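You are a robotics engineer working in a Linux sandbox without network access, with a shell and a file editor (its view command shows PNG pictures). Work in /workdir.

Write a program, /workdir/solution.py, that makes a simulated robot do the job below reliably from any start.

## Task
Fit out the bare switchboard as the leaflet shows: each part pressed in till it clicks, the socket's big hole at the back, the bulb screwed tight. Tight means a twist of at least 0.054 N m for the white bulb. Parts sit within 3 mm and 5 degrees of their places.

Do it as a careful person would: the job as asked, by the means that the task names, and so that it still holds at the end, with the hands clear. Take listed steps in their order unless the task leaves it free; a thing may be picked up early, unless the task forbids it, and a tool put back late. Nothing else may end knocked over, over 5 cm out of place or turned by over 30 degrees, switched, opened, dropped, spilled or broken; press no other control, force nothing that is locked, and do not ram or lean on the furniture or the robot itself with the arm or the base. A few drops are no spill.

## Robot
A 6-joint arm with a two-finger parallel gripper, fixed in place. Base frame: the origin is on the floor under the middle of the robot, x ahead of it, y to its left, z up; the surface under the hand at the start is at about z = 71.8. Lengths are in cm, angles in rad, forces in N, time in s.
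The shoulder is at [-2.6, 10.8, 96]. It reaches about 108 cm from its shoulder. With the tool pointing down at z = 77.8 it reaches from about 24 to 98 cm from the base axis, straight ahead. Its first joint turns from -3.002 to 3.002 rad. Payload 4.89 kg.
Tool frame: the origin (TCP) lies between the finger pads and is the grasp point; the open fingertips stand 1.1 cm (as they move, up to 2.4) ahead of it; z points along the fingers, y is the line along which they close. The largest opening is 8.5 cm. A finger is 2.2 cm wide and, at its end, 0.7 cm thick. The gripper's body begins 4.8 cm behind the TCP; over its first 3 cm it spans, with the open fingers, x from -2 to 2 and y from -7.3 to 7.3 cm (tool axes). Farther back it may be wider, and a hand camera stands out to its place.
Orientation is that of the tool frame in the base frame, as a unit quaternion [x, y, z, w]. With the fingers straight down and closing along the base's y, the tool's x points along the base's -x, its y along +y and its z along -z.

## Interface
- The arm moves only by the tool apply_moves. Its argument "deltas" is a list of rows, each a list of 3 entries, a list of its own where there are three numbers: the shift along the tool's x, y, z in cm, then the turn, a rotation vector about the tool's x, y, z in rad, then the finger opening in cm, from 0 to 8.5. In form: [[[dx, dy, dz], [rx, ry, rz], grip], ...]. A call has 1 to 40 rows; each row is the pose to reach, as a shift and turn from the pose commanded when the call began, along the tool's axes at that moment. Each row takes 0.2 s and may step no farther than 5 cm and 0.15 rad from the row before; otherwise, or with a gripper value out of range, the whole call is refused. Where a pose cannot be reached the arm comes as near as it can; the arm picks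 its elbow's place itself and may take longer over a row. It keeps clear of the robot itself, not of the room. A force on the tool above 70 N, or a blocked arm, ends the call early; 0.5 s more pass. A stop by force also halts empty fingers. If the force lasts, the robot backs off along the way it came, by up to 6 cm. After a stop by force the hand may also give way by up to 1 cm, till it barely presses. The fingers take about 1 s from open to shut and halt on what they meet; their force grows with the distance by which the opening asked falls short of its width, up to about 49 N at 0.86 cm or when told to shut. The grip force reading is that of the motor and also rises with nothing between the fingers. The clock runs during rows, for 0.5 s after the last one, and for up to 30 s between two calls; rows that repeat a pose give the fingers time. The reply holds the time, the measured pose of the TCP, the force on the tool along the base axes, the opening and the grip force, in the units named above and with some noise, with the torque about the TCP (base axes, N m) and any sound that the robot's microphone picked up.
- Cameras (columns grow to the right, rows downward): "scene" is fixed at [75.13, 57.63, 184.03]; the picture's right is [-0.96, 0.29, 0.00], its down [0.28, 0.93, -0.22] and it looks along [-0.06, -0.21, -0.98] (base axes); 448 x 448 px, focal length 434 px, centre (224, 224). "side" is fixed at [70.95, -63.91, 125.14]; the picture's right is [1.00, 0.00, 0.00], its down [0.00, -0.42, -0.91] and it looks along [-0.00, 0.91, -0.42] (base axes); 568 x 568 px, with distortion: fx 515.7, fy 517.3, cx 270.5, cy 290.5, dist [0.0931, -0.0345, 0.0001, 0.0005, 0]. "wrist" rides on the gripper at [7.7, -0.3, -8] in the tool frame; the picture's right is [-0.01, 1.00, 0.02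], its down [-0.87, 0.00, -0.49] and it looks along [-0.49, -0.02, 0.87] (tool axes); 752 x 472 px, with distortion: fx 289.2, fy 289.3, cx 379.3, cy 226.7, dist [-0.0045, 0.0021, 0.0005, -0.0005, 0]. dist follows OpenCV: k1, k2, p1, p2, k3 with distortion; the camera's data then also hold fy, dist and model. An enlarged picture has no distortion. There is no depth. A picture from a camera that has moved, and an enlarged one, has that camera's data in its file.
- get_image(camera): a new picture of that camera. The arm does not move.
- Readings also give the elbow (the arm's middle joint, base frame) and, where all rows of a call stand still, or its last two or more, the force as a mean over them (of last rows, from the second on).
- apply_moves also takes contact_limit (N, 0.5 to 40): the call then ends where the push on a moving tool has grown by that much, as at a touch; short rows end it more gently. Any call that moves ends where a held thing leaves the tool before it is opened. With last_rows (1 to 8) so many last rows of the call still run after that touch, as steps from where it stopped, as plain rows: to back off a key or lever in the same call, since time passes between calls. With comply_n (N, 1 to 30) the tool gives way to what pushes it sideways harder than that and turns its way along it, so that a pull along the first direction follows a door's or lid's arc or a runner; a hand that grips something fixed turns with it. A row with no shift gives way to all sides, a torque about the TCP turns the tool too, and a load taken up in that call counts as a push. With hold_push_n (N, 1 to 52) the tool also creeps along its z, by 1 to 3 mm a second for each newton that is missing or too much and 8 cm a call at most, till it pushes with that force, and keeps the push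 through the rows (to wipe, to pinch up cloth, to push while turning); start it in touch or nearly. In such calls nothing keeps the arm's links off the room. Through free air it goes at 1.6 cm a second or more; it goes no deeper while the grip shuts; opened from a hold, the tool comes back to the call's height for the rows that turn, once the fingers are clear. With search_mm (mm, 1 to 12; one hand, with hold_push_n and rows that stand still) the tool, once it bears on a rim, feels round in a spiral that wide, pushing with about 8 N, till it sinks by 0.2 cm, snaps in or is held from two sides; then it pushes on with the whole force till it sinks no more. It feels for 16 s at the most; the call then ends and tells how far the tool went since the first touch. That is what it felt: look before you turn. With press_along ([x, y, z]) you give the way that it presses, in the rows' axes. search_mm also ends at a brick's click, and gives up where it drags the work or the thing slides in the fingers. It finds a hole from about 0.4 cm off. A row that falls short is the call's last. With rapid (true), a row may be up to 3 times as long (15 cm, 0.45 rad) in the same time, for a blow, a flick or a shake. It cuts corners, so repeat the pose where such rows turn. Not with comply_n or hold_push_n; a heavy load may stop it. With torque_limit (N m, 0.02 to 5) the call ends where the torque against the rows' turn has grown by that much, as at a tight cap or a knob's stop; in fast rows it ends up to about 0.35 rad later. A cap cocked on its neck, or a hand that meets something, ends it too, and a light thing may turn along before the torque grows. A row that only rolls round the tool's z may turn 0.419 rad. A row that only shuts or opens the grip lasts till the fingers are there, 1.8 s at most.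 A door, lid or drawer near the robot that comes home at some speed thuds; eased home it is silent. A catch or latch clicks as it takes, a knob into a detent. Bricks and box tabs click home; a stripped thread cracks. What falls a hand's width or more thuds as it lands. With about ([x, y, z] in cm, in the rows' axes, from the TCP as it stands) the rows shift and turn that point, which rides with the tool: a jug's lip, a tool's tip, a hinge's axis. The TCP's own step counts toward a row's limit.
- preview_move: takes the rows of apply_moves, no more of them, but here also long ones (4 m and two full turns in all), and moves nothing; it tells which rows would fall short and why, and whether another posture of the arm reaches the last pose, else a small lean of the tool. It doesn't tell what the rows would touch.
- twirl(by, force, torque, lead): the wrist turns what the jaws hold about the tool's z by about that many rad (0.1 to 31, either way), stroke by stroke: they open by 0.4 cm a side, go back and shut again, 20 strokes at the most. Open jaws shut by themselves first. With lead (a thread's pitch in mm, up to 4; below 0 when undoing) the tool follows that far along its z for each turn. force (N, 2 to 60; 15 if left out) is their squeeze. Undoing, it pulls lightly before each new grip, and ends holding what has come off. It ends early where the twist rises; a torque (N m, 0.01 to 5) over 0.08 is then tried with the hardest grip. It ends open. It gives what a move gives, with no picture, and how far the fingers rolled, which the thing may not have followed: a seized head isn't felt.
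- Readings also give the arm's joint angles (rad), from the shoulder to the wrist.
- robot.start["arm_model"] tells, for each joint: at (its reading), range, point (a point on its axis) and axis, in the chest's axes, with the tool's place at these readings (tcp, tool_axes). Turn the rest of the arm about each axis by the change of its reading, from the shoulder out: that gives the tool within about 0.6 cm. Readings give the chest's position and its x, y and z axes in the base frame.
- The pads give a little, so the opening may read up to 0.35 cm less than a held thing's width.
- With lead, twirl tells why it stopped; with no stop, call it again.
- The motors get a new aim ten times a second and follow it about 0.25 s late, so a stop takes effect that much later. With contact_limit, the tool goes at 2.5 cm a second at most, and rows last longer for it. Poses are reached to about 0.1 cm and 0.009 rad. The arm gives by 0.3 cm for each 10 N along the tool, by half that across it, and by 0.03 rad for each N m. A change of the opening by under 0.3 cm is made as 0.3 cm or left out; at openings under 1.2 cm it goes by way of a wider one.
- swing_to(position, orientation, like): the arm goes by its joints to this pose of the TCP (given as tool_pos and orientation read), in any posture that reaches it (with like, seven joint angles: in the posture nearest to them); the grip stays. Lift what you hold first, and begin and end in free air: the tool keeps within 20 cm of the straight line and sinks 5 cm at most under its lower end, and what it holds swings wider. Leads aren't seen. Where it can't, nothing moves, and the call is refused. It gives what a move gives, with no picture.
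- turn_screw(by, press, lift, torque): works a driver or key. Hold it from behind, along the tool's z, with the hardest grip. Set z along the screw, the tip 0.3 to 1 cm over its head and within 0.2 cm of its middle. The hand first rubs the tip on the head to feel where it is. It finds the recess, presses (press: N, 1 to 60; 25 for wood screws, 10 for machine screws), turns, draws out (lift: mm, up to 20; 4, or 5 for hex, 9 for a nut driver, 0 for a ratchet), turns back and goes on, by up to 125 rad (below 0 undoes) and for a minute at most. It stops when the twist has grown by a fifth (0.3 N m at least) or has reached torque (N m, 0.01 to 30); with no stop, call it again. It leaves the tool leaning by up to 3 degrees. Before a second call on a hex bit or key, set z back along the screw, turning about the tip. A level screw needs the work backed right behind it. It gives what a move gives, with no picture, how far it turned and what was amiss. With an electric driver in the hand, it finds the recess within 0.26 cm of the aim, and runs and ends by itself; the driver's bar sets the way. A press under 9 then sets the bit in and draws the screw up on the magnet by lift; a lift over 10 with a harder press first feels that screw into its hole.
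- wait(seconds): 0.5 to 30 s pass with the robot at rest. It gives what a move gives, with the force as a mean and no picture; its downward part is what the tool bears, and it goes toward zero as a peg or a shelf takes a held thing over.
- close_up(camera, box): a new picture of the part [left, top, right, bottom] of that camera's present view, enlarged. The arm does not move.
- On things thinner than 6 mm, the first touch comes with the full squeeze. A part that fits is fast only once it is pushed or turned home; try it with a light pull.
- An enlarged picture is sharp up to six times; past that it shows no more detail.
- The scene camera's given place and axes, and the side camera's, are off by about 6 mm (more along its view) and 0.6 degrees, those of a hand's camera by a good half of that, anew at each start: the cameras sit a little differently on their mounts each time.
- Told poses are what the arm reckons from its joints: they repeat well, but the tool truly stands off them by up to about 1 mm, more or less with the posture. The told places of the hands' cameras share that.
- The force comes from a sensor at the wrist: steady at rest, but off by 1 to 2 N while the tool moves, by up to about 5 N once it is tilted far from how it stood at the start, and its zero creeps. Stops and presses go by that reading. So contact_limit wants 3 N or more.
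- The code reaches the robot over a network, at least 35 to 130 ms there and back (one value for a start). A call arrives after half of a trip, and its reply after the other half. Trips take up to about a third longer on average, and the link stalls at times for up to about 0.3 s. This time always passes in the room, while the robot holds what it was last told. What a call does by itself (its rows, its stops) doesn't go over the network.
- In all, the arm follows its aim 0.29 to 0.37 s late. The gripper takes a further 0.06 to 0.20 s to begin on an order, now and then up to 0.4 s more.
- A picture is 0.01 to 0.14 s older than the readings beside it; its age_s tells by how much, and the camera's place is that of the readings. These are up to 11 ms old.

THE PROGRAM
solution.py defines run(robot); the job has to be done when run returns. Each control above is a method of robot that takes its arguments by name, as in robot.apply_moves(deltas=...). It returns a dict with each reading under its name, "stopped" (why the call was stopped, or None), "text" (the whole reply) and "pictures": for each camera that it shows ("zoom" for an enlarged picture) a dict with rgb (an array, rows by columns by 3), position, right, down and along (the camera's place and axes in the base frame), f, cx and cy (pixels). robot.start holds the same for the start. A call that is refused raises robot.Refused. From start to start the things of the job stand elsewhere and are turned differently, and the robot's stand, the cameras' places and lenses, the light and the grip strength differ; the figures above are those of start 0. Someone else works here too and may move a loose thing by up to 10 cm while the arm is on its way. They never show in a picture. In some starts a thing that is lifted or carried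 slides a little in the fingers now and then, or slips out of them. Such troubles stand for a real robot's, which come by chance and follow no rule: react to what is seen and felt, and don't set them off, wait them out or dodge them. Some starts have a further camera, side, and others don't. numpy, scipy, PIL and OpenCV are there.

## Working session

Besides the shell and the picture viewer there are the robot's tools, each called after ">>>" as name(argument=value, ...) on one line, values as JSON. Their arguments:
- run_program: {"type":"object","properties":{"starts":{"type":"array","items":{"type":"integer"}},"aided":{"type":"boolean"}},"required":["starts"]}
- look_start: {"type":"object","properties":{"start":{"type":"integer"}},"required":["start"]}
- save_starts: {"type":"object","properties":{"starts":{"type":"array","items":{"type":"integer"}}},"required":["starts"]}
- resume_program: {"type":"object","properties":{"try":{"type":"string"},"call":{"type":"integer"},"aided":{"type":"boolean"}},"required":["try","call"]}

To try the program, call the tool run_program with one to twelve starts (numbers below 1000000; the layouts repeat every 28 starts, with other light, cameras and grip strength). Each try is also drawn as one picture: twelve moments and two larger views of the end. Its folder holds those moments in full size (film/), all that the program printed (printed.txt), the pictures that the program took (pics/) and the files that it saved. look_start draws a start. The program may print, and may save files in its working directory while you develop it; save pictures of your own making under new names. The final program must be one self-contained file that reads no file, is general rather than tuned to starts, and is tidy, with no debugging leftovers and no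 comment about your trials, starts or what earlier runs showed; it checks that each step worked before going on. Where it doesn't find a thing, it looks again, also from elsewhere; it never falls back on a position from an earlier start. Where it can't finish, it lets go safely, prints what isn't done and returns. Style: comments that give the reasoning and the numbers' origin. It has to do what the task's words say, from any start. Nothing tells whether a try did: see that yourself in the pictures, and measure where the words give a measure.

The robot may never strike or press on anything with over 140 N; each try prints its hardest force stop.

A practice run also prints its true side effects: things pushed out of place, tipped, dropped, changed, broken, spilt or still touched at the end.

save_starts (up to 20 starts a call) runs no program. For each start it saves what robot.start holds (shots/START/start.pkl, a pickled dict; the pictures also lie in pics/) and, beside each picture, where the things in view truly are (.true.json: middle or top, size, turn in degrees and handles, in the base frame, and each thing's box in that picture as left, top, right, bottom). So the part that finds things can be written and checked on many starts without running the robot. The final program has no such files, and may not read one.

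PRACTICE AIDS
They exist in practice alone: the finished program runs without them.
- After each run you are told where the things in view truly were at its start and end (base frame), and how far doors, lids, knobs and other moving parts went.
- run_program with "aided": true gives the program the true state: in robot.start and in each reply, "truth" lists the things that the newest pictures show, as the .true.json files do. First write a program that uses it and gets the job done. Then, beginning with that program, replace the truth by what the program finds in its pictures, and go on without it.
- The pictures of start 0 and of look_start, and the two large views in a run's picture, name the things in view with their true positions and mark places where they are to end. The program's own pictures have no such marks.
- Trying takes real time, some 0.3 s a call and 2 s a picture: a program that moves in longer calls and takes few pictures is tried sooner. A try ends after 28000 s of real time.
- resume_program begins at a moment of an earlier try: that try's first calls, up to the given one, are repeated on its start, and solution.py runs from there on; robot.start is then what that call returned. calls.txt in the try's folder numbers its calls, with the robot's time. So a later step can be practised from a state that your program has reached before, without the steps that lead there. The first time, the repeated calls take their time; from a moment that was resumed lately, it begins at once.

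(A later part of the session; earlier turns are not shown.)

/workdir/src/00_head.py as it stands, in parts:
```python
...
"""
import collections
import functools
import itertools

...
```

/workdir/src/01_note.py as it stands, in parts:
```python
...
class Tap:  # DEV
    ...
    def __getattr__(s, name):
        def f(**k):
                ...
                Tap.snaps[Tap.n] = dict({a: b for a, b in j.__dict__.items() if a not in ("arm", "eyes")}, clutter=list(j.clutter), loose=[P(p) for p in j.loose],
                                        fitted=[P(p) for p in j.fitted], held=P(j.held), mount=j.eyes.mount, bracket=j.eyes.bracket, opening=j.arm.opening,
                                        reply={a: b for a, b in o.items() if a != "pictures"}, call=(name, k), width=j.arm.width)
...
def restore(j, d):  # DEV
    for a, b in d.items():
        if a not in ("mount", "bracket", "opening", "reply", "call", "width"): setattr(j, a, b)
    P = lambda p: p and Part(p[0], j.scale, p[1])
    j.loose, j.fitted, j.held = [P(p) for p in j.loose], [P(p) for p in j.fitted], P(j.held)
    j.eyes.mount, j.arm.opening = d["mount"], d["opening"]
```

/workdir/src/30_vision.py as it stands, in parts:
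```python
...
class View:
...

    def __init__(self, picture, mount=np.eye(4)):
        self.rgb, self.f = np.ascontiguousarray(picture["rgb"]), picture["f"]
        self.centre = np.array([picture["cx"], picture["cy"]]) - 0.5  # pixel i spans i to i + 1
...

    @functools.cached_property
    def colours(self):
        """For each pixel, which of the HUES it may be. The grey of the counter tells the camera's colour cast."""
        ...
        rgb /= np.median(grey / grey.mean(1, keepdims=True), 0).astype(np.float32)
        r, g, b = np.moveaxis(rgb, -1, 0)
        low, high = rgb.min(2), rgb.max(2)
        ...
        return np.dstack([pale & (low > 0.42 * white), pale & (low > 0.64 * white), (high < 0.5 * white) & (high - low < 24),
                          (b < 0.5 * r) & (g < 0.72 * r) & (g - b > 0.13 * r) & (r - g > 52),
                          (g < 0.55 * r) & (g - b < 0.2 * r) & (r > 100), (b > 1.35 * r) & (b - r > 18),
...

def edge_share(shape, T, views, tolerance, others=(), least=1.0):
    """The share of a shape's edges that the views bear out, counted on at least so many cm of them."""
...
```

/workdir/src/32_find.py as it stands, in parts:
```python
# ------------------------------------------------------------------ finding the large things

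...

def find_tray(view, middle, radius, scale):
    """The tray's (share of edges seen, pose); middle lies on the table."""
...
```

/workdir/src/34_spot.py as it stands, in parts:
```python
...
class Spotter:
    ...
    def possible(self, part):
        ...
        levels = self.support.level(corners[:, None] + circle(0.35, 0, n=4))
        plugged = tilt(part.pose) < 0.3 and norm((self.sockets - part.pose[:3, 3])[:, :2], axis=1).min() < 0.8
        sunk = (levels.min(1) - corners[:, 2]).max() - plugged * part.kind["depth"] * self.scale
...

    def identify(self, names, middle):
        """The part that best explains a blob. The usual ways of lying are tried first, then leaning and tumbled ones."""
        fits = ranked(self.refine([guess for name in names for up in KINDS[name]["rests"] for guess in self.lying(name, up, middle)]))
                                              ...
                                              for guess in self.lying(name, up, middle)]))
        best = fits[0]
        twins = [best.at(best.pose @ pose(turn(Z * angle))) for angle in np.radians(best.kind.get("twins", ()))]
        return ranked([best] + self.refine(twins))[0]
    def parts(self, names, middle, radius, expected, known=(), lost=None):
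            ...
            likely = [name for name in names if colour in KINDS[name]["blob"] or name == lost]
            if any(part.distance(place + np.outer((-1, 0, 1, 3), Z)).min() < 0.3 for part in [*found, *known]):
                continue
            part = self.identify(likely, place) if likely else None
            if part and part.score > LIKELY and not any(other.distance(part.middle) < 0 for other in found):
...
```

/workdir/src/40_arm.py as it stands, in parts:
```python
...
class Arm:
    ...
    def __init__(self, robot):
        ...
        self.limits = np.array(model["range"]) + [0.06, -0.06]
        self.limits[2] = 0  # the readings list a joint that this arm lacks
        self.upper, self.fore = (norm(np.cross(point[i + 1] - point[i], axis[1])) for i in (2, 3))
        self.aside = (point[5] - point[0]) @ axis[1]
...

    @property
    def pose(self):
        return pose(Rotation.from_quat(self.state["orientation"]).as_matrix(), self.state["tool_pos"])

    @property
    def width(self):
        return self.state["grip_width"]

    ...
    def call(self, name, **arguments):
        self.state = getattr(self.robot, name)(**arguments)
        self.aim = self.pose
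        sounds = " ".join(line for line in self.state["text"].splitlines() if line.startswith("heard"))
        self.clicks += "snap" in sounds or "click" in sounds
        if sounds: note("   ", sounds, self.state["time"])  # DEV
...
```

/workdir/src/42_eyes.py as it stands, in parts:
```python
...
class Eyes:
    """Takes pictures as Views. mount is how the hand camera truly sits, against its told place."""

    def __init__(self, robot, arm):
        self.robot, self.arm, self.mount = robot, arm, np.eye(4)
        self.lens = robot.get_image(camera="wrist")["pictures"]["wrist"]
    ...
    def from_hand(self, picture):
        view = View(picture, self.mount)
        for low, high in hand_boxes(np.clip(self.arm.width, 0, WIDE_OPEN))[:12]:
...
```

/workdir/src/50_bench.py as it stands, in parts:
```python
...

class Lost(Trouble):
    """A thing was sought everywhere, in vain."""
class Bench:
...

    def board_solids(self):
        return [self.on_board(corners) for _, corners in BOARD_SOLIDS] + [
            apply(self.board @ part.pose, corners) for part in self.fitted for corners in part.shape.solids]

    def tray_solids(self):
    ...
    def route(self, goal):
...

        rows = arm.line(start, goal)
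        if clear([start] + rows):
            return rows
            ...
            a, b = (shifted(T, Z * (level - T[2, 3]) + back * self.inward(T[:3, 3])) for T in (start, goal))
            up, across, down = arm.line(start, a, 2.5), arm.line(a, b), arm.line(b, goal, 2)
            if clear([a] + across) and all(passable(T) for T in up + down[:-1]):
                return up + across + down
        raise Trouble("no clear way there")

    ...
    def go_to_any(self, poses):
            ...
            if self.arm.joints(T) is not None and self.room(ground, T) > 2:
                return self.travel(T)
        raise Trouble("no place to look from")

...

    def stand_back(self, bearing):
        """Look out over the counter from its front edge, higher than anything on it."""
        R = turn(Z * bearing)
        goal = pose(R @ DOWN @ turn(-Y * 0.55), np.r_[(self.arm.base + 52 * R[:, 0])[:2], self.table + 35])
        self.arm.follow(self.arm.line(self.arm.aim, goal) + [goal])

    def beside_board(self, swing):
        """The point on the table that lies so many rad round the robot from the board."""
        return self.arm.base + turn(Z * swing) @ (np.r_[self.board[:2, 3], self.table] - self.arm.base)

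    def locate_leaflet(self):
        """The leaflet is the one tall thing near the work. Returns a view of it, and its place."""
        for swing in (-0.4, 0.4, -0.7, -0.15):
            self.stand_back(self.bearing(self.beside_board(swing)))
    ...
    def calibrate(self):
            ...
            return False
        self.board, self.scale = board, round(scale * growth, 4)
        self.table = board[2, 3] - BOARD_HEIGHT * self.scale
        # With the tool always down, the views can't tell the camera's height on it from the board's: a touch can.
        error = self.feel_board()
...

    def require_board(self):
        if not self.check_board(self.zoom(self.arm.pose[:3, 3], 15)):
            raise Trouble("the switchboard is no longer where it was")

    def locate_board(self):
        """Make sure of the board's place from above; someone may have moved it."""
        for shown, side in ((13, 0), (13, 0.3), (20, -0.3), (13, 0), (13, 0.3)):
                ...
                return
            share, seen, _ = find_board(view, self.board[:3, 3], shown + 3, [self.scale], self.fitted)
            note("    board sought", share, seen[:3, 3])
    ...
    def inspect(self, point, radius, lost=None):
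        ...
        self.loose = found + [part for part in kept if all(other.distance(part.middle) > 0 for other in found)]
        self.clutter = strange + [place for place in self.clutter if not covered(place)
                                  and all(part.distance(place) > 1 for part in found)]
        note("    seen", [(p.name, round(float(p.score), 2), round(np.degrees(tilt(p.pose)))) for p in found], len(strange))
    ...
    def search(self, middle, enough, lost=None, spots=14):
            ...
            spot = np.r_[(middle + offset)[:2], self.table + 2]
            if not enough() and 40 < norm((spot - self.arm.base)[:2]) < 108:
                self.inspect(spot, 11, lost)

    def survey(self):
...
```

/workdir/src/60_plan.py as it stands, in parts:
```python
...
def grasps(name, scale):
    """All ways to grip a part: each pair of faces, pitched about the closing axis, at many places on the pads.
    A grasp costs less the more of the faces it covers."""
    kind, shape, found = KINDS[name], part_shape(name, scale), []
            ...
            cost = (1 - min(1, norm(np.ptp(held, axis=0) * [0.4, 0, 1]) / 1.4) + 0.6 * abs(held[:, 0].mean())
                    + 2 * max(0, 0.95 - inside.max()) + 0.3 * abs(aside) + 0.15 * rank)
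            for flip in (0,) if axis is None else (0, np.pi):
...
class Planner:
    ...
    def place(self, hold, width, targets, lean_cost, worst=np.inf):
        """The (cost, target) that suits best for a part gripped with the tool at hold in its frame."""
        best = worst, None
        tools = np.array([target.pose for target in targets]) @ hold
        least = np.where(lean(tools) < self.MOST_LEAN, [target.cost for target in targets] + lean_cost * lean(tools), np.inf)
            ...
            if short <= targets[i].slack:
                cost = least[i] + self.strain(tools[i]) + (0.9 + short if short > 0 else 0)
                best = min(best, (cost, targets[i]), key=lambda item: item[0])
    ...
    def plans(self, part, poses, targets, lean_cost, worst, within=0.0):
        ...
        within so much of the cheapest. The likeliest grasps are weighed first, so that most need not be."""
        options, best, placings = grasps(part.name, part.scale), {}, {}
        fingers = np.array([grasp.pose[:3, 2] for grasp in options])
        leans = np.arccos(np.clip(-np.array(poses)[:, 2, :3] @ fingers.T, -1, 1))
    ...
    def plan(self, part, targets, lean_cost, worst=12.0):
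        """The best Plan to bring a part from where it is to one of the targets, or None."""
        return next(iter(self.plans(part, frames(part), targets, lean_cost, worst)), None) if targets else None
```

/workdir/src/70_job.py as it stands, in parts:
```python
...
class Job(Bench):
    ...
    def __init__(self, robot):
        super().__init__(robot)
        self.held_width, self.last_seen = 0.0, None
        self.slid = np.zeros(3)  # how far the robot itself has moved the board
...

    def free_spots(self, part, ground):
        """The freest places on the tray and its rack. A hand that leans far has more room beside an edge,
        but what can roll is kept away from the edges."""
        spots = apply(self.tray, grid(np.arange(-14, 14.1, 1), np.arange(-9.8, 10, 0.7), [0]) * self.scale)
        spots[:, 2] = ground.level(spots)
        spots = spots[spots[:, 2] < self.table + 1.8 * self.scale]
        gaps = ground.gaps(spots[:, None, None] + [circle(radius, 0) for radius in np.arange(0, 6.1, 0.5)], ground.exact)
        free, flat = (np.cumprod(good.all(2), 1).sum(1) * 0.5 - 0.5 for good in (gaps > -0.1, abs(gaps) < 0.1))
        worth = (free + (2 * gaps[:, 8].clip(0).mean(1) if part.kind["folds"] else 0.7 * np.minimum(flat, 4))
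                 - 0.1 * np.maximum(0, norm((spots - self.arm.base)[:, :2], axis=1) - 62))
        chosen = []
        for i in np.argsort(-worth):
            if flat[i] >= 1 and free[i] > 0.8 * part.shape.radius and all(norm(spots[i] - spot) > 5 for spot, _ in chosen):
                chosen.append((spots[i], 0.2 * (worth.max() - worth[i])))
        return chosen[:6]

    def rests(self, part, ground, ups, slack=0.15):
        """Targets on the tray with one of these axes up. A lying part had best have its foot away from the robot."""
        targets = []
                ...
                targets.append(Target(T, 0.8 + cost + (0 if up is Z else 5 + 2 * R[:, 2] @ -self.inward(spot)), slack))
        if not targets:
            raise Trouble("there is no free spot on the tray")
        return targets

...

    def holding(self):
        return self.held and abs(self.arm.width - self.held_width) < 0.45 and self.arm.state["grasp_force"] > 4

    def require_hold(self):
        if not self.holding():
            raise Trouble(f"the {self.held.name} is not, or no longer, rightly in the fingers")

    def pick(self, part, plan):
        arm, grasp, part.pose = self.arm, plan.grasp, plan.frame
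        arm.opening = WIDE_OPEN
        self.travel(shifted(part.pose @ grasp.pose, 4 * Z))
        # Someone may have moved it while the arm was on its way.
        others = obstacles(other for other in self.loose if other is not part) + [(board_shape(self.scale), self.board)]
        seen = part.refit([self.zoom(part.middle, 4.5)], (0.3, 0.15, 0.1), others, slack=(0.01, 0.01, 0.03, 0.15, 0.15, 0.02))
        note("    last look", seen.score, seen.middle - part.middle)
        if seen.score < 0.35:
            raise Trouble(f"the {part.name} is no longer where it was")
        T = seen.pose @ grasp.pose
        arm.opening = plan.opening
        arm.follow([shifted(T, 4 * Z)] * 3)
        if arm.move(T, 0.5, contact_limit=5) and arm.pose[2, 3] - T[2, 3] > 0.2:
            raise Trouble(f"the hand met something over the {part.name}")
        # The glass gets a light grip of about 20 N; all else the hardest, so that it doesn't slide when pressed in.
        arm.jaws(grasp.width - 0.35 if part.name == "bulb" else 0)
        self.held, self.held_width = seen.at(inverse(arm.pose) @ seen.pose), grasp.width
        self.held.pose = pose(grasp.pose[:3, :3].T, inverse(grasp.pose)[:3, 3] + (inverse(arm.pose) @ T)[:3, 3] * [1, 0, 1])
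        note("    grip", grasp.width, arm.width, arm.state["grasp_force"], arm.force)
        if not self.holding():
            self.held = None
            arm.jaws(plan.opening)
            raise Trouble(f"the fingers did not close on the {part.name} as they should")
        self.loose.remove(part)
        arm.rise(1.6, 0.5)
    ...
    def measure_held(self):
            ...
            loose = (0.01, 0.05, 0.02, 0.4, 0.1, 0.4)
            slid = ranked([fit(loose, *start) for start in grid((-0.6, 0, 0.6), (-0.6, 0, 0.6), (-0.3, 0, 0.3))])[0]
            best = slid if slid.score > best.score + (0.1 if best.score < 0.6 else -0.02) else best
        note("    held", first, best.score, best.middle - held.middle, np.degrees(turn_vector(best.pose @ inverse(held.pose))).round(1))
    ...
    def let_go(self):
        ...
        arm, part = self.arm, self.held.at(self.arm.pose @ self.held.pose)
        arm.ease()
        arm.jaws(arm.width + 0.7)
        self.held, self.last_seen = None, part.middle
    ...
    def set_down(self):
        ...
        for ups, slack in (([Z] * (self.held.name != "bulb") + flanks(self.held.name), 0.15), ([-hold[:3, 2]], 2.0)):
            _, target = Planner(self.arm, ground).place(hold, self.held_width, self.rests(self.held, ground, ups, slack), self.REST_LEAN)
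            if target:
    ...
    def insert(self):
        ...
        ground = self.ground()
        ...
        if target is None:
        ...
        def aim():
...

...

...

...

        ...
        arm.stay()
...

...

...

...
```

```bash
cd /workdir && . ./env.sh && cp -r src /tmp/src013 && python3 - <<'E'
from ed import *
# 1 colour cast
sub('''    def __init__(self, picture, mount=np.eye(4)):
        self.rgb, self.f = np.ascontiguousarray(picture["rgb"]), picture["f"]''','''    def __init__(self, picture, mount=np.eye(4), cast=1.0):
        self.rgb, self.f, self.cast = np.ascontiguousarray(picture["rgb"]), picture["f"], np.float32(cast)''')
block('''    @functools.cached_property
    def colours(self):''','''        r, g, b = np.moveaxis(rgb, -1, 0)''','''    def greys(self):
        """The tints of all pixels that are nearly grey."""
        rgb = cv2.blur(self.rgb, (3, 3)).astype(np.float32)
        grey = rgb[(rgb.min(2) > 0.65 * rgb.max(2)) & (rgb.max(2) < 245) & (rgb.min(2) > 40)]
        return grey / grey.mean(1, keepdims=True)

    @functools.cached_property
    def colours(self):
        """For each pixel, which of the HUES it may be."""
        rgb = (cv2.blur(self.rgb, (3, 3)).astype(np.float32) + 1) / self.cast
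''')
sub('(b < 0.5 * r) & (g < 0.72 * r)','(b < 0.54 * r) & (g < 0.72 * r)')
sub('''mount is how the hand camera truly sits, against its told place."""''','''mount is how the hand camera truly sits, against its told place;
    cast is the tint of its enlarged pictures."""''')
sub('self.robot, self.arm, self.mount = robot, arm, np.eye(4)','self.robot, self.arm, self.mount, self.cast = robot, arm, np.eye(4), 1.0')
sub('view = View(picture, self.mount)','view = View(picture, self.mount, self.cast)')
sub('''        self.board, self.scale = board, round(scale * growth, 4)
''','''        self.board, self.scale = board, round(scale * growth, 4)
        self.eyes.cast = np.median(np.vstack([view.greys() for view in views]), 0)  # the counter round it is grey
''')
sub('mount=j.eyes.mount,','mount=j.eyes.mount, cast=j.eyes.cast,')
sub('("mount", "bracket",','("mount", "cast", "bracket",')
sub('j.eyes.mount, j.arm.opening = d["mount"], d["opening"]','j.eyes.mount, j.eyes.cast, j.arm.opening = d["mount"], d.get("cast", (1.04, 1.01, .95)), d["opening"]')
sub('''            for _ in range(3):
                for part in candidates(self.loose)[:1]:
                    seen = candidates(self.inspect(part.middle, 7))''','''            for _ in range(3):
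                for part in candidates(self.loose)[:1]:
                    seen = candidates(self.inspect(part.middle, 7 + 1.5 * sweep, name))''')
# 2 stand back
block('''    def stand_back(self, bearing):''','''    def beside_board''','''    def stand_back(self, bearing):
        """Look out over the counter from its front edge, higher than anything on it. The way there is an arc,
        since a straight one would fold the arm back against its mast."""
        def post(angle, lean):
            R = turn(Z * angle)
            return pose(R @ DOWN @ turn(-Y * lean), np.r_[(self.arm.base + 52 * R[:, 0])[:2], self.table + 35])

        first = self.bearing(self.arm.aim[:3, 3])
        angles = np.linspace(first, bearing, 1 + int(abs(bearing - first) / 0.35), endpoint=False)
        posts = [self.arm.aim] + [post(angle, 0) for angle in angles] + [post(bearing, 0.55)] * 2
        self.arm.follow([T for a, b in zip(posts, posts[1:]) for T in self.arm.line(a, b)])

''')
sub('''        self.limits[2] = 0  # the readings list a joint that this arm lacks
''','''        self.limits[1, 0] = -0.2  # leaning back any farther, the upper arm can meet the mast on the stand
        self.limits[2] = 0  # the readings list a joint that this arm lacks
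''')
sub('''        self.state = getattr(self.robot, name)(**arguments)
''','''        self.state = getattr(self.robot, name)(**arguments)
        if "out of reach" in self.state["text"] and not self.state["stopped"]:
            self.state["stopped"] = "out of reach"
''')
# 3 clutter
sub('np.outer((-1, 0, 1, 3), Z)','np.outer((-2.2, -1, 0, 1, 3), Z)')
sub('''        self.clutter = strange + [place for place in self.clutter if not covered(place)
                                  and all(part.distance(place) > 1 for part in found)]''','''        strange += [place for place in self.clutter if not covered(place) and all(part.distance(place) > 1 for part in found)]
        self.clutter = [place for place in strange if place[2] < self.board[2, 3]]  # none lies on the board''')
sub('''            if not enough() and 40 < norm((spot - self.arm.base)[:2]) < 108:
                self.inspect(spot, 11, lost)''','''            if not enough() and 40 < norm((spot - self.arm.base)[:2]) < 108:
                with contextlib.suppress(NoWay):
                    self.inspect(spot, 11, lost)''')
sub('import collections\n','import collections\nimport contextlib\n')
sub('''class Lost(Trouble):''','''class NoWay(Trouble):
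    """A move was not begun, as it has no room."""


class Lost(Trouble):''')
sub('raise Trouble("no clear way there")','raise NoWay("no clear way there")')
sub('raise Trouble("no place to look from")','raise NoWay("no place to look from")')
sub('''                return self.travel(T)
''','''                with contextlib.suppress(NoWay):
                    return self.travel(T)
''')
sub('''raise Trouble("the switchboard can't be gripped")''','''raise NoWay("the switchboard can't be gripped")''')
# 7 deeper grips
sub('+ 2 * max(0, 0.95 - inside.max())','+ 3 * (PAD_WIDTH / 2 - inside.max())')
sub('''    A grasp costs less the more of the faces it covers."""''','''    A grasp costs less the more of the faces it covers, and the farther the part may slide without leaving the pads."""''')
sub('(0.9 + short if short > 0 else 0)','(0.5 + 0.5 * short if short > 0 else 0)')
E
grep -n "place\[2\]\|places\[..., 2\]" src/*.py; cat exp/t7.py
```

```text
src/34_spot.py:74:        places[..., 2] = self.support.level(places) + 1.8
src/42_eyes.py:15:        tips = np.arctan2(place[0] - PAD_WIDTH / 2, tip_reach(WIDE_OPEN) - place[2])
src/50_bench.py:298:        self.clutter = [place for place in strange if place[2] < self.board[2, 3]]  # none lies on the board
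from lib import *
from multiprocessing import Pool
import os
def world(s):
    d=load(f'011_start{s}'); j=Job.__new__(Job); j.arm=Arm(Fake(shot(s)))
    j.table,j.scale,j.board,j.tray,j.leaflet=[d[k] for k in ('table','scale','board','tray','leaflet')]; j.loose=[];j.clutter=[];j.fitted=[];j.held=None
    f=f'exp/w{s}.pkl'
    if not os.path.exists(f):
        it=iter(range(d['first'],len(d['pics']))); j.look=lambda *a:hview(d,next(it))
        for i in range(d['first'],len(d['pics']),2):
            v=hview(d,i); j.inspect(v.on_level(v.size/2,j.table+2),11)
        pickle.dump(([(p.name,p.pose) for p in j.loose],j.clutter),open(f,'wb'))
    L,j.clutter=pickle.load(open(f,'rb')); j.loose=[Part(n,j.scale,T) for n,T in L]
    return j
def f(s):
    j=world(s); o=f'{s} ({len(j.loose)}):'
    def slide(way):
        nonlocal o; j.board=shifted(j.board,way); o+=f' SLIDE{way[:2]}'
    j.slide_board=slide; t0=time.time()
    for name,_ in STEPS:
        j.bring_within_reach(); c=[p for p in j.loose if p.name==name]; p=c[0] if c else Part(name,j.scale,np.eye(4))
        if c:
            for it in range(4):
                t=time.time(); pl,direct=j.choose(p); t=time.time()-t
                if pl is None: o+=f' {name} NONE'; break
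                a,b=np.degrees([lean(pl.frame@pl.grasp.pose),lean(pl.target.pose@pl.grasp.pose)])
                if pl.cost>2 or t>3: o+=(' >' if it else ' | '+name)+' t%d %s c%.1f w%.1f %d/%d %.0fs'%(np.degrees(tilt(p.pose)),'D' if direct else 'R%d'%np.degrees(tilt(pl.target.pose)),pl.cost,pl.grasp.width,a,b,t)
                if direct: break
                p.pose=pl.target.pose
            j.loose.remove(p)
        else: o+=f' {name} unseen'
        j.fitted.append(p.at(inverse(j.board)@j.seats(p)[0].pose))
    print(o,'T%.0f'%(time.time()-t0),flush=True)

if __name__=='__main__':
    with Pool(2) as p: p.map(f,[int(a) for a in sys.argv[1:]] or (0,1,2,4,9,10,13,19,21,23,26),1)
```

```bash
cd /workdir && . ./env.sh && python3 - <<'E'
from ed import *
sub('self.inspect(part.middle, 7 + 1.5 * sweep, name))','self.inspect(part.middle, 7 + 1.5 * sweep, name if sweep else None))')
# 4 free spots
block('''    def free_spots(self, part, ground):''','''    def rests(''','''    def free_spots(self, part, ground):
        """(place, cost) of the freest spots on the tray. A hand that leans far has more room beside an edge,
        so two of those follow at a higher cost, unless the part can roll."""
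        spots = apply(self.tray, grid(np.arange(-14, 14.1, 1), np.arange(-9.8, 10, 0.7), [TRAY_TOP]) * self.scale)
        gaps = ground.gaps(spots[:, None, None] + [circle(radius, 0) for radius in np.arange(0, 6.1, 0.5)], ground.exact)
        free, flat = (np.cumprod(good.all(2), 1).sum(1) * 0.5 - 0.5 for good in (gaps > -0.1, abs(gaps) < 0.1))
        worth = free + 0.7 * np.minimum(flat, 4) - 0.1 * np.maximum(0, norm((spots - self.arm.base)[:, :2], axis=1) - 72)
        at_edge = worth + 8 * gaps[:, 8].clip(0).mean(1)
        chosen = []
        for order, count, extra in ((worth, 5, 0), (at_edge, 2 * bool(part.kind["folds"]), 0.3)):
            group = []
            for i in np.argsort(-order):
                if flat[i] >= 2 and free[i] > 0.8 * part.shape.radius and all(norm(spots[i] - spot) > 4.5 for spot, _ in group):
                    group.append((spots[i], extra + 0.2 * (worth.max() - worth[i])))
            chosen += group[:count]
        return chosen

''')
sub('''        if not targets:
            raise Trouble("there is no free spot on the tray")
''','')
sub('''        best = worst, None
        tools = np.array([target.pose for target in targets]) @ hold''','''        best = worst, None
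        tools = np.reshape([target.pose for target in targets], (-1, 4, 4)) @ hold''')
sub('''        options, best, placings = grasps(part.name, part.scale), {}, {}
''','''        if not (poses and targets):
            return []
        options, best, placings = grasps(part.name, part.scale), {}, {}
''')
sub('lean_cost, worst)), None) if targets else None','lean_cost, worst)), None)')
block('''        goals = self.seats(part) if part.name == "bulb" else self.rests(part, ground, [Z])''','''    def advance(''','''        if part.name == "bulb" or tilt(part.pose) < 0.3:
            goals, ups = self.seats(part), flanks(part.name) if part.name == "bulb" else [Z]
        else:
            goals, ups = self.rests(part, ground, [Z]), flanks(part.name)
            detour = planner.plan(part, goals, self.REST_LEAN, direct.cost if direct else 7.5)
            if detour or direct:
                return detour or direct, not detour
        # It can't be brought to any of these goals from where it is: put it first in a place and way from which it can.
        between = [target.pose for target in self.rests(part, ground, ups)]
        onward = Planner(self.arm, ground, margin=0.12).plans(part, between, goals, self.REST_LEAN, 8, within=1.2)
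        return planner.plan(part, [Target(plan.frame, plan.cost, 0.15) for plan in onward], self.REST_LEAN, 18), False

''')
# 5 spotter
sub('''plugged = tilt(part.pose) < 0.3 and norm((self.sockets - part.pose[:3, 3])[:, :2], axis=1).min() < 0.8''','''plugged = tilt(part.pose) < 0.7 and norm((self.sockets - part.pose[:3, 3])[:, :2], axis=1).min() < 0.8 + 4 * tilt(part.pose)''')
sub('''    def identify(self, names, middle):
        """The part that best explains a blob. The usual ways of lying are tried first, then leaning and tumbled ones."""''','''    def identify(self, names, middle, lost):
        """The part that best explains a blob. The usual ways of lying are tried first, then leaning and tumbled ones,
        and for a lost part every way."""''')
sub('''        best = fits[0]
        twins''','''        if fits[0].score < SURE and lost in names:
            ups = ([np.sin(a) * X + np.cos(a) * Z for a in np.radians(range(15, 180, 15))] if KINDS[lost]["folds"] == 0
                   else rounded(np.zeros((1, 3)), 1))
            fits = ranked(fits + self.refine([guess for up in ups for guess in self.lying(lost, up, middle)]))
        best = fits[0]
        twins''')
sub('self.identify(likely, place)','self.identify(likely, place, lost)')
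# 7 carry speed
sub('''        rows = arm.line(start, goal)
        if clear''','''        step = 2.2 if self.held else arm.ROW_SHIFT  # a part that slips out at speed tumbles far
        rows = arm.line(start, goal, step)
        if clear''')
sub('arm.line(start, a, 2.5), arm.line(a, b), arm.line(b, goal, 2)','arm.line(start, a, 2.2), arm.line(a, b, step), arm.line(b, goal, 2)')
E
grep -n "board_shape\|fit_board" src/*.py | cut -c1-150
```

```text
src/32_find.py:37:def board_shape(scale):
src/32_find.py:41:def fit_board(views, T, scale, fitted, reaches, slack=(0.004, 0.004, 0.2, 2, 2, 2)):
src/32_find.py:43:    pixel, shape = 1 / views[0].density(T[:3, 3]), board_shape(scale)
src/32_find.py:55:            share, T = fit_board([view], guess @ pose(turn(Z * half_turn)), scale, fitted, (1, 0.6, 0.4, 0.15))
src/50_bench.py:189:            T = fit_pose(board_shape(scale), self.board, views[-1:], (1.5, 1, 0.6, 0.3, 0.15), slack=(0.02, 0.02, 0.1, 2, 2, 1))
src/50_bench.py:190:            found.append(Edges(board_shape(scale), T, views[-1], 0.2))
src/50_bench.py:220:        return edge_share(board_shape(self.scale), self.board, [self.look(middle, 10)], 0.1) > 0.6
src/50_bench.py:253:        share, seen = fit_board(views, self.board, self.scale, self.fitted, (0.6, 0.3, 0.15, 0.08), ON_TABLE)
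src/50_bench.py:285:        others = [(board_shape(self.scale), self.board), (Shape(TRAY_SOLIDS, (), self.scale, 3), shifted(self.tray, -0.1 * Z))]
src/70_job.py:75:        others = obstacles(other for other in self.loose if other is not part) + [(board_shape(self.scale), self.board)]
src/70_job.py:276:        others = [(board_shape(self.scale), self.board)] + [(other.shape, self.board @ other.pose) for other in self.fitted]
```

```bash
cd /workdir && . ./env.sh && cat > exp/b1.py <<'E'
from lib import *
from multiprocessing import Pool
@functools.lru_cache(None)
def comp(scale,count):
    solids, marks = list(BOARD_SOLIDS), list(BOARD_MARKS)
    for name, seat in STEPS[:count]:
        solids += [(c, corners + seat) for c, corners in KINDS[name]["solids"] if corners[:,2].max()>KINDS[name]["depth"]+.05]
        marks += [(c, o + seat) for c, o in KINDS[name]["marks"]]
    return Shape(solids, marks, scale, 0.5)
def fb(views,T,scale,n,reaches,slack):
    pixel, shape = 1 / views[0].density(T[:3, 3]), comp(scale,n)
    T = fit_pose(shape, T, views, [max(reach, 1.5 * pixel) for reach in reaches], slack=slack)
    tol=max(0.08, 0.6 * pixel); seen=[Edges(shape,T,v,2.5*tol) for v in views]
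    w=[e.length*np.where(e.bounds|(e.colour=='wood'),1,.2) for e in seen]
    L=sum(x.sum() for x in w)
    return sum(e.support(tol)@x for e,x in zip(seen,w))/max(L,1e-6),T,L
def f(s):
    run=f'013_start{s}'; S=snaps(run); cp={c:p for c,t,p in callpics(run)}; out=[]
    def va(c):
        d=S[c]; j=Job.__new__(Job); j.arm=A; j.eyes=Eyes.__new__(Eyes); j.eyes.bracket=d['bracket']; j.eyes.arm=A; restore(j,d); A.state=dict(A.state,grip_width=d['width'])
        v=j.eyes.from_hand(rpic(run,cp[c]))
        for corners in j.held.shape.solids if j.held else (): v.cover(apply(j.eyes.tool(v) @ j.held.pose, rounded(corners, 0.08)))
        return j,v
    A=Arm(Fake(shot(0)))
    for l in open(f'runs/{run}/log.txt'):
        m=re.match(r'(\d+) +board (\S+) \[',l)
        if not m or int(m.group(1))<30: continue
        c=int(m.group(1)); j,v=va(c); vs=[v]
        if c-2 in cp and not j.held and S[c-1]['call'][0]=='apply_moves': vs=[va(c-2)[1],v]
        s0,T0=fit_board(vs,j.board,j.scale,j.fitted,(0.6,0.3,0.15,0.08),ON_TABLE)
        s1,T1,L=fb(vs,j.board,j.scale,len(j.fitted),(0.6,0.3,0.15,0.08),ON_TABLE)
        s2,T2,L2=fb(vs,shifted(j.board,[2,-1.7,0]),j.scale,len(j.fitted),(0.6,0.3,0.15,0.08),ON_TABLE)
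        seat=np.array(STEPS[min(11,len(j.fitted))][1])*j.scale
        out.append((s,c,len(j.fitted),len(vs),s0,s1,L,norm(apply(T0,seat)-apply(j.board,seat)),norm(apply(T1,seat)-apply(T0,seat)),s2))
    return out
if __name__=='__main__':
    with Pool(2) as p: R=np.array(sum(p.map(f,(4,7,10,13,19,23,26),1),[]))
    print(len(R)); print(np.percentile(R[:,4:],[0,5,50,95,100],axis=0))
    print(R[(R[:,4]<.62)|(R[:,5]<.62)|(R[:,8]>.08)|(R[:,7]>.15)])
E
python3 exp/b1.py
```

```text
228
[[  0.     0.63  13.16   0.     0.     0.09]
 [  0.74   0.79  77.97   0.01   0.     0.12]
 [  0.93   0.9  228.69   0.03   0.01   0.2 ]
 [  0.99   0.98 379.47   0.18   0.03   0.35]
 [  0.99   0.99 638.83   0.64   0.33   0.46]]
[[  4.   372.     8.     2.     0.95   0.86 327.5    0.56   0.01   0.15]
 [  7.    45.     0.     1.     0.93   0.93 235.5    0.19   0.01   0.37]
 [  7.   636.     8.     1.     0.84   0.89 333.05   0.16   0.02   0.17]
 [ 13.   307.     6.     2.     0.65   0.8  229.84   0.19   0.21   0.19]
 [ 13.   322.     7.     1.     0.91   0.88 138.1    0.19   0.02   0.19]
 [ 13.   395.     9.     2.     0.89   0.88 311.18   0.31   0.33   0.2 ]
 [ 13.   399.     9.     1.     0.99   0.9  287.05   0.33   0.     0.24]
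 [ 13.   421.     9.     2.     0.89   0.88 311.75   0.22   0.22   0.2 ]
 [ 13.   436.    10.     1.     0.97   0.88 149.51   0.2    0.01   0.33]
 [ 23.    57.     0.     1.     0.9    0.9  227.55   0.2    0.01   0.38]
 [ 23.   493.    10.     1.     0.81   0.85 343.61   0.2    0.03   0.36]
 [ 26.   365.     8.     1.     0.98   0.96 239.83   0.29   0.01   0.2 ]
 [ 26.   401.     8.     1.     0.98   0.96 239.28   0.17   0.01   0.16]
 [ 26.   417.     8.     2.     0.95   0.63 322.91   0.64   0.13   0.16]
 [ 26.   497.    11.     1.     0.06   0.93  17.76   0.05   0.01   0.1 ]
 [ 26.   505.    11.     1.     0.04   0.9   13.8    0.05   0.02   0.1 ]
 [ 26.   513.    11.     1.     0.02   0.91  13.34   0.02   0.04   0.1 ]
 [ 26.   541.    11.     1.     0.     0.89  13.43   0.01   0.01   0.1 ]
 [ 26.   549.    11.     1.     0.     0.88  13.38   0.     0.05   0.12]
 [ 26.   557.    11.     1.     0.02   0.88  13.16   0.02   0.02   0.11]
 [ 26.   585.    11.     1.     0.02   0.9   13.18   0.     0.05   0.09]
 [ 26.   593.    11.     1.     0.02   0.93  13.16   0.03   0.05   0.09]
 [ 26.   601.    11.     1.     0.     0.88  14.48   0.02   0.04   0.13]]
```

```bash
cd /workdir && . ./env.sh && python3 - <<'E'
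from ed import *
block('''@functools.lru_cache(None)
def board_shape(scale):''','''def find_tray''','''@functools.lru_cache(None)
def board_shape(scale, count=0):
    """The board with so many of its parts fitted."""
    solids, marks = list(BOARD_SOLIDS), list(BOARD_MARKS)
    for name, seat in STEPS[:count]:
        kind = KINDS[name]
        solids += [(colour, corners + seat) for colour, corners in kind["solids"] if corners[:, 2].max() > kind["depth"] + 0.05]
        marks += [(colour, outline + seat) for colour, outline in kind["marks"]]
    return Shape(solids, marks, scale, 0.5)


def fit_board(views, T, shape, reaches, slack=(0.004, 0.004, 0.2, 2, 2, 2)):
    """The board's (share of edges seen, pose) near a guess. The share is over 0.75 where it is, under 0.45 elsewhere."""
    pixel = 1 / views[0].density(T[:3, 3])
    T = fit_pose(shape, T, views, [max(reach, 1.5 * pixel) for reach in reaches], slack=slack)
    return edge_share(shape, T, views, max(0.08, 0.6 * pixel), least=12, inner=0.2), T


def find_board(view, middle, radius, scales, count=0):
    """The board's (share of edges seen, pose, scale), with so many parts fitted."""
    fits, outlines = [], [oblong(26, 16, 0)] + BOARD_HOLES[count:]
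    for guess, scale in find_outlines(view, outlines, middle, radius, scales, np.radians(range(0, 360, 4))):
        for half_turn in (0, np.pi):
            T = guess @ pose(turn(Z * half_turn))
            fits.append((*fit_board([view], T, board_shape(scale, count), (1, 0.6, 0.4, 0.15)), scale))
    return max(fits, key=lambda item: item[0])


''')
block('''def edge_share(''','''# ------------------------------------------------------------------ finding the large''' if False else None,'''def edge_share(shape, T, views, tolerance, least=1.0, inner=1.0):
    """The share of a shape's edges that the views bear out, counted on at least so many cm of them.
    inner is the weight of edges within one piece of plastic, which often don't show."""
    seen = [Edges(shape, T, view, 2.5 * tolerance) for view in views]
    weights = np.concatenate([e.length * np.where(e.bounds | (e.colour == "wood"), 1, inner) for e in seen])
    return np.concatenate([e.support(tolerance) for e in seen]) @ weights / max(least, weights.sum())


''')
sub('''        share, seen = fit_board(views, self.board, self.scale, self.fitted, (0.6, 0.3, 0.15, 0.08), ON_TABLE)
''','''        share, seen = max((fit_board(views, self.board, self.assembly, reaches + (0.25, 0.15, 0.08), ON_TABLE)
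                           for reaches in ((), (0.9, 0.6, 0.4))), key=lambda item: item[0])
''')
sub('[self.scale], self.fitted)','[self.scale], len(self.fitted))')
sub('''    def board_solids(self):
        return [self.on_board(corners) for _, corners in BOARD_SOLIDS] + [
            apply(self.board @ part.pose, corners) for part in self.fitted for corners in part.shape.solids]
''','''    @property
    def assembly(self):
        return board_shape(self.scale, len(self.fitted))

    def board_solids(self):
        return [apply(self.board, corners) for corners in self.assembly.solids]
''')
sub('''        others = [(board_shape(self.scale), self.board), (Shape(TRAY_SOLIDS, (), self.scale, 3), shifted(self.tray, -0.1 * Z))]
        others += [(part.shape, self.board @ part.pose) for part in self.fitted]
''','''        others = [(self.assembly, self.board), (Shape(TRAY_SOLIDS, (), self.scale, 3), shifted(self.tray, -0.1 * Z))]
''')
sub('+ [(board_shape(self.scale), self.board)]\n','+ [(self.assembly, self.board)]\n')
sub('''others = [(board_shape(self.scale), self.board)] + [(other.shape, self.board @ other.pose) for other in self.fitted]''','''others = [(self.assembly, self.board)]''')
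E
grep -h -A14 "== fuse carrier" runs/013_start{4,13,19,23,26}/log.txt | grep -E "touch|push|search|heard" | cut -c1-150; echo; for s in 4 13 19 23 26; do grep -E "==|touch [0-9].* \[|light push" runs/013_start$s/log.txt | awk '/==/{printf "\n%s %s:",$3,substr($4,1,4)} /touch/{printf " t%s",$3} /light/{printf " L%s",$4}' | tr '\n' '|'; echo; done
```

```text
355     touch 1.06 [-0.07  0.06] 0.03
356     light push 0.62
357     heard: snap 601.4
357     push 20 0.06 [-2.56 -1.03 14.44] None
338     touch 0.68 [ 0.07 -0.04] 0.02
339     heard: snap 535.7
339     push 20 0.03 [-3.05 -3.47 12.02] None
330     touch 0.89 [-0.04  0.  ] 0.07
331     light push 0.77
332     search 0.69 [-0.11 -0.16] stopped in row 5: it sank and bears again, or is held from two sides; the commanded pose is now the measured one
333     heard: snap 517.0
333     push 20 0.29 [-2.44 -4.44 14.08] None

|bulb hold: t1.02 L0.95|socket 125.: t1.34 L1.33|fuse base: t0.82|pilot lamp: t1.31 L1.31|white swit: t1.29 L1.27|white swit: t1.27 L1.27|regulator 429.: t1.07 L0.97|red swit: t1.26 L0.21|fuse carr: t0.94 L0.67|knob 625.: t0.16|adaptor 669.: t1.15 L0.85|bulb 721.: t1.3 L0.52
|bulb hold: t1.12|socket 166.: t1.2|fuse base: t1.42 L0.87|pilot lamp: t1.1|white swit: t0.21|white swit: t0.28|regulator 476.: t1.17|red swit: t0.2|fuse carr: t1.06 L0.62|knob 614.: t0.15|adaptor 693.: t1.12|bulb 738.: t0.56
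|bulb hold: t1.33 L1.05|socket 168.: t1.07|fuse base: t1.36 L1.35|pilot lamp: t0.78|white swit: t1.39 L0.46|white swit: t1.36 L0.2|regulator 418.: t1.1|red swit: t1.33 L0.15|fuse carr: t0.68|knob 547.: t0.73 L0.1|adaptor 584.: t1.45 L1.43|bulb 633.: t0.58
|bulb hold: t1.15 L1.06|socket 161.: t1.08|fuse base: t0.84|pilot lamp: t1.07|white swit: t1.36 L0.31|white swit: t0.35|regulator 374.: t1.17 L1.08|red swit: t1.72 L1.71|fuse carr: t0.89 L0.77|knob 528.: t0.75 L0.15|adaptor 577.:
|bulb hold: t1.01 L0.9|socket 140.: t1.16 L0.87|fuse base: t1.19 L0.75|pilot lamp: t1.14 L0.62|white swit: t0.2|white swit: t0.16|regulator 401.: t1.48 L1.47|red swit: t0.1|fuse carr: t1.12 L0.78 t1.01 L0.8 t0.94 L0.78 t1.14 L0.87 t0.94 L0.74|knob 645.: t0.26|adaptor 685.: t1.24 L1.24|bulb 740.:
```

```bash
cd /workdir && . ./env.sh && python3 - <<'E'
from ed import *
block('''    def holding(self):''','''        T = seen.pose @ grasp.pose''','''    def holding(self):
        return self.arm.width > 0.6 and self.arm.state["grasp_force"] > 4

    def require_hold(self):
        if not self.holding():
            raise Trouble(f"the {self.held.name} has slipped out of the fingers")

    def last_look(self, part, view, rise=0.02):
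        """The part as the hand sees it from just above; someone may have moved it while the arm was on its way."""
        others = obstacles(other for other in self.loose if other is not part) + [(self.assembly, self.board)]
        seen = part.refit([view], (0.3, 0.15, 0.1), others, slack=(0.01, 0.01, 0.03, 0.15, 0.15, rise))
        note("    last look", seen.score, seen.middle - part.middle)
        if seen.score < 0.35:
            raise Trouble(f"the {part.name} is no longer where it was")
        return seen

    def pick(self, part, plan):
        arm, grasp, part.pose = self.arm, plan.grasp, plan.frame
        arm.opening = WIDE_OPEN
        self.travel(shifted(part.pose @ grasp.pose, 4 * Z))
        seen = self.last_look(part, self.zoom(part.middle, 4.5))
''')
sub('''        self.held, self.held_width = seen.at(inverse(arm.pose) @ seen.pose), grasp.width
        self.held.pose = pose(grasp.pose[:3, :3].T, inverse(grasp.pose)[:3, 3] + (inverse(arm.pose) @ T)[:3, 3] * [1, 0, 1])
        note("    grip", grasp.width, arm.width, arm.state["grasp_force"], arm.force)
        if not self.holding():
            self.held = None
            arm.jaws(plan.opening)
            raise Trouble(f"the fingers did not close on the {part.name} as they should")
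''','''        note("    grip", grasp.width, arm.width, arm.state["grasp_force"], arm.force)
        if not self.holding() or abs(arm.width - grasp.width) > 0.45:
            arm.jaws(plan.opening)
            raise Trouble(f"the fingers did not close on the {part.name} as they should")
        self.held = seen.at(shifted(inverse(grasp.pose), (inverse(arm.pose) @ T)[:3, 3] * [1, 0, 1]))
''')
sub('self.held_width, self.last_seen = 0.0, None','self.last_seen = None  # where the part that is to be fitted next was last')
sub('.place(hold, self.held_width,','.place(hold, self.arm.width,')
sub('.place(inverse(self.held.pose), self.held_width,','.place(inverse(self.held.pose), arm.width,')
sub('ground.hand_gap(home, self.held_width)','ground.hand_gap(home, arm.width)')
sub('''            slid = ranked([fit(loose, *start) for start in grid((-0.6, 0, 0.6), (-0.6, 0, 0.6), (-0.3, 0, 0.3))])[0]
''','''            down = -unit(tool[2, [0, 2]])
            slid = ranked([fit((0.01, 0.01, 0.02, 0.15, 0.1, 0.15), *down * far) for far in (0.2, 0.4, 0.7, 1.0)]
                          + [fit(loose, *start) for start in grid((-0.6, 0, 0.6), (-0.6, 0, 0.6), (-0.3, 0, 0.3))])[0]
''')
block('''            if height() > depth - 0.3:  # on the rim, or only binding''','''            arm.ease()
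            arm.rise(1.5, 0.7)''','''            # On the rim it doesn't yield to a push at all; where it only binds in the hole, it sinks on.
            entered = max(depth - 0.3, height() - 0.08)
            if height() > entered:
                arm.push(9)
                note("    light push", height())
            if height() > entered:
                arm.push(10, search_mm=3)
                entered = max(depth - 0.3, entered - 0.12)
                note("    search", height(), (arm.pose - home)[:2, 3], arm.state["stopped"])
            self.require_hold()
            if height() < min(entered, depth):
                break
''')
sub('''    def require_board(self):
        if not self.check_board(self.zoom(self.arm.pose[:3, 3], 15)):
            raise Trouble("the switchboard is no longer where it was")
''','''    def require_board(self):
        view = self.zoom(self.arm.pose[:3, 3], 15)
        if not self.check_board(view):
            raise Trouble("the switchboard is no longer where it was")
        return view
''')
sub('''        self.require_board()
        return self.board @ on_board''','''        self.last_look(part, self.require_board(), rise=0.3)
        return self.board @ on_board''')
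block('''    def recover(self, keep):''','''    def fit_next''','''    def recover(self, keep):
        """Get clear after a mishap and take stock. A part still in the fingers is kept there or set down."""
        arm = self.arm
        arm.stay()
        if self.held and not self.holding():
            self.held, self.last_seen = None, arm.pose[:3, 3]
        if abs(arm.force[2]) > 8:
            arm.ease()
        arm.rise(max(0.5, self.table + 16 - arm.pose[2, 3]), 1.5)
        self.locate_board()
        if self.held and not keep:
            self.set_down()

''')
block('''    def put_board_back(self):''','''    def leave''','''    def put_board_back(self):
        """Slide the board back to where it stood, or as nearly as the arm reaches."""
        for share in (1, 1, 0.85, 0.7, 0.55):
            try:
                if norm(self.slid) > 2.5:
                    with contextlib.suppress(NoWay):
                        self.slide_board(-share * self.slid)
            except Trouble as trouble:
                print(f"Trying again: {trouble}.")
                self.recover(keep=False)

''')
E
./build.sh; cat > exp/b2.py <<'E'
from lib import *
for s in (4,7,13,19,26):
    run=f'013_start{s}'; S=snaps(run); cp={c:p for c,t,p in callpics(run)}
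    for l in open(f'runs/{run}/log.txt'):
        m=re.match(r'(\d+) +board (\S+) \[',l)
        if not m or int(m.group(1))<30: continue
        c=int(m.group(1))
        if not S[c]['held'] and 'contact_limit' in S[c+1]['call'][1]:
            j=jobat(run,c); v=viewat(run,c)
            if j.wanted() and j.loose and j.loose[-1].name==j.wanted()[0]:
                try: j.last_look(j.loose[-1],v,.3)
                except Trouble: pass
                sys.stdout.write(f'{s} {c} {j.wanted()[0]} {Tap.log[-1]}\n')
for run,c in (('013_start10',338),('013_start4',84),('013_start4',165),('013_start26',306)):
    j=jobat(run,c); v=viewat(run,c); j.require_hold=lambda:0; j.eyes.zoom=lambda *a:v; j.measure_held(); sys.stdout.write(Tap.log[-1]+'\n')
    if c==338: cv2.imwrite('v/a.png',draw(j.held.shape,j.eyes.tool(v)@j.held.pose,v,shade(v)))
E
python3 exp/b2.py; python3 exp/t7.py
```

```text
  2091  13861 112047 solution.py
4 459 bulb 0     last look 0.97 [-0.03  0.    0.05]
7 342 red switch 0     last look 0.82 [ 0.   -0.04 -0.01]
7 627 fuse carrier 0     last look 0.0 [0. 0. 0.]
13 474 bulb 0     last look 0.98 [-0.06  0.    0.05]
19 433 bulb 0     last look 0.98 [-0.01  0.06  0.09]
26 111 socket 0     last look 0.99 [ 0.04 -0.01  0.01]
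0     held 0.36 0.65 [0.79 0.01 0.82] [-0.  -0.   0.1]
0     held 0.4 0.87 [-0.   0.   0.4] [-0.   0.1  0. ]
0     held 0.22 0.94 [ 0.09 -0.    0.29] [0.  0.4 0. ]
0     held 0.49 0.83 [-0.02 -0.    0.38] [-0.   0.   0.1]
1 (12): | pilot lamp t89 R0 c4.6 w2.0 35/54 2s | fuse carrier t0 D c0.7 w3.9 0/0 3s T19
0 (12): | pilot lamp t85 R0 c4.5 w2.0 37/48 3s | fuse carrier t0 D c0.5 w1.3 0/0 3s | bulb t75 D c2.2 w4.2 15/59 0s T19
4 (12): | pilot lamp t102 R90 c6.1 w2.0 6/6 7s > t90 R0 c4.6 w2.0 42/48 1s | fuse carrier t109 R0 c4.6 w4.5 61/48 7s T27
2 (12): | pilot lamp t88 R0 c4.0 w2.0 34/54 2s | fuse carrier t127 R113 c5.3 w4.5 13/0 19s > t113 R0 c4.1 w4.5 47/66 2s T36
9 (12): | pilot lamp t88 R0 c3.3 w2.2 37/54 2s | fuse carrier t0 D c0.6 w1.5 0/0 3s T18
10 (12): | pilot lamp t87 R90 c5.2 w2.8 2/0 7s > t90 R0 c4.1 w2.0 29/59 1s | fuse carrier t111 R0 c4.2 w4.7 45/66 5s | adaptor t0 R0 c0.6 w3.5 0/0 8s | bulb t76 D c2.3 w4.3 4/72 0s T31
13 (12): SLIDE[-0.93 -0.36] | pilot lamp t179 R90 c7.4 w2.3 42/47 7s > t90 R0 c3.9 w2.3 36/54 1s | fuse carrier t2 D c0.1 w1.5 2/0 4s T25
19 (12): | socket t14 D c2.5 w5.1 9/24 2s | pilot lamp t87 R0 c4.3 w2.1 33/54 2s | fuse carrier t0 D c0.5 w1.4 0/0 3s T18
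21 (12): SLIDE[-6.83 -1.55] | regulator t0 D c2.0 w4.9 11/11 2s | fuse carrier t0 D c0.6 w1.5 0/0 3s T17
26 (11): | socket t16 R0 c0.9 w4.6 6/18 5s | pilot lamp t89 R0 c6.5 w1.9 29/59 3s fuse carrier unseen | bulb t74 D c3.5 w4.1 20/59 0s T19
23 (12): SLIDE[-3.98 -2.1 ] | fuse carrier t0 D c0.0 w1.4 0/0 3s | adaptor t89 R89 c3.6 w4.0 18/17 20s > t89 R0 c2.6 w4.0 21/72 0s | bulb t100 R76 c5.6 w4.5 29/49 1s > t76 D c2.2 w4.5 16/59 0s T36
```

View /workdir/v/a.png

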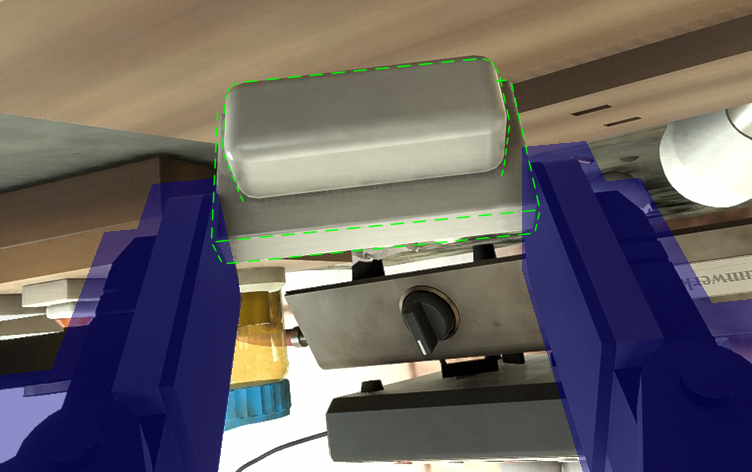

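```bash
cd /workdir
./build.sh
```

```text
  2091  13861 112047 solution.py
```

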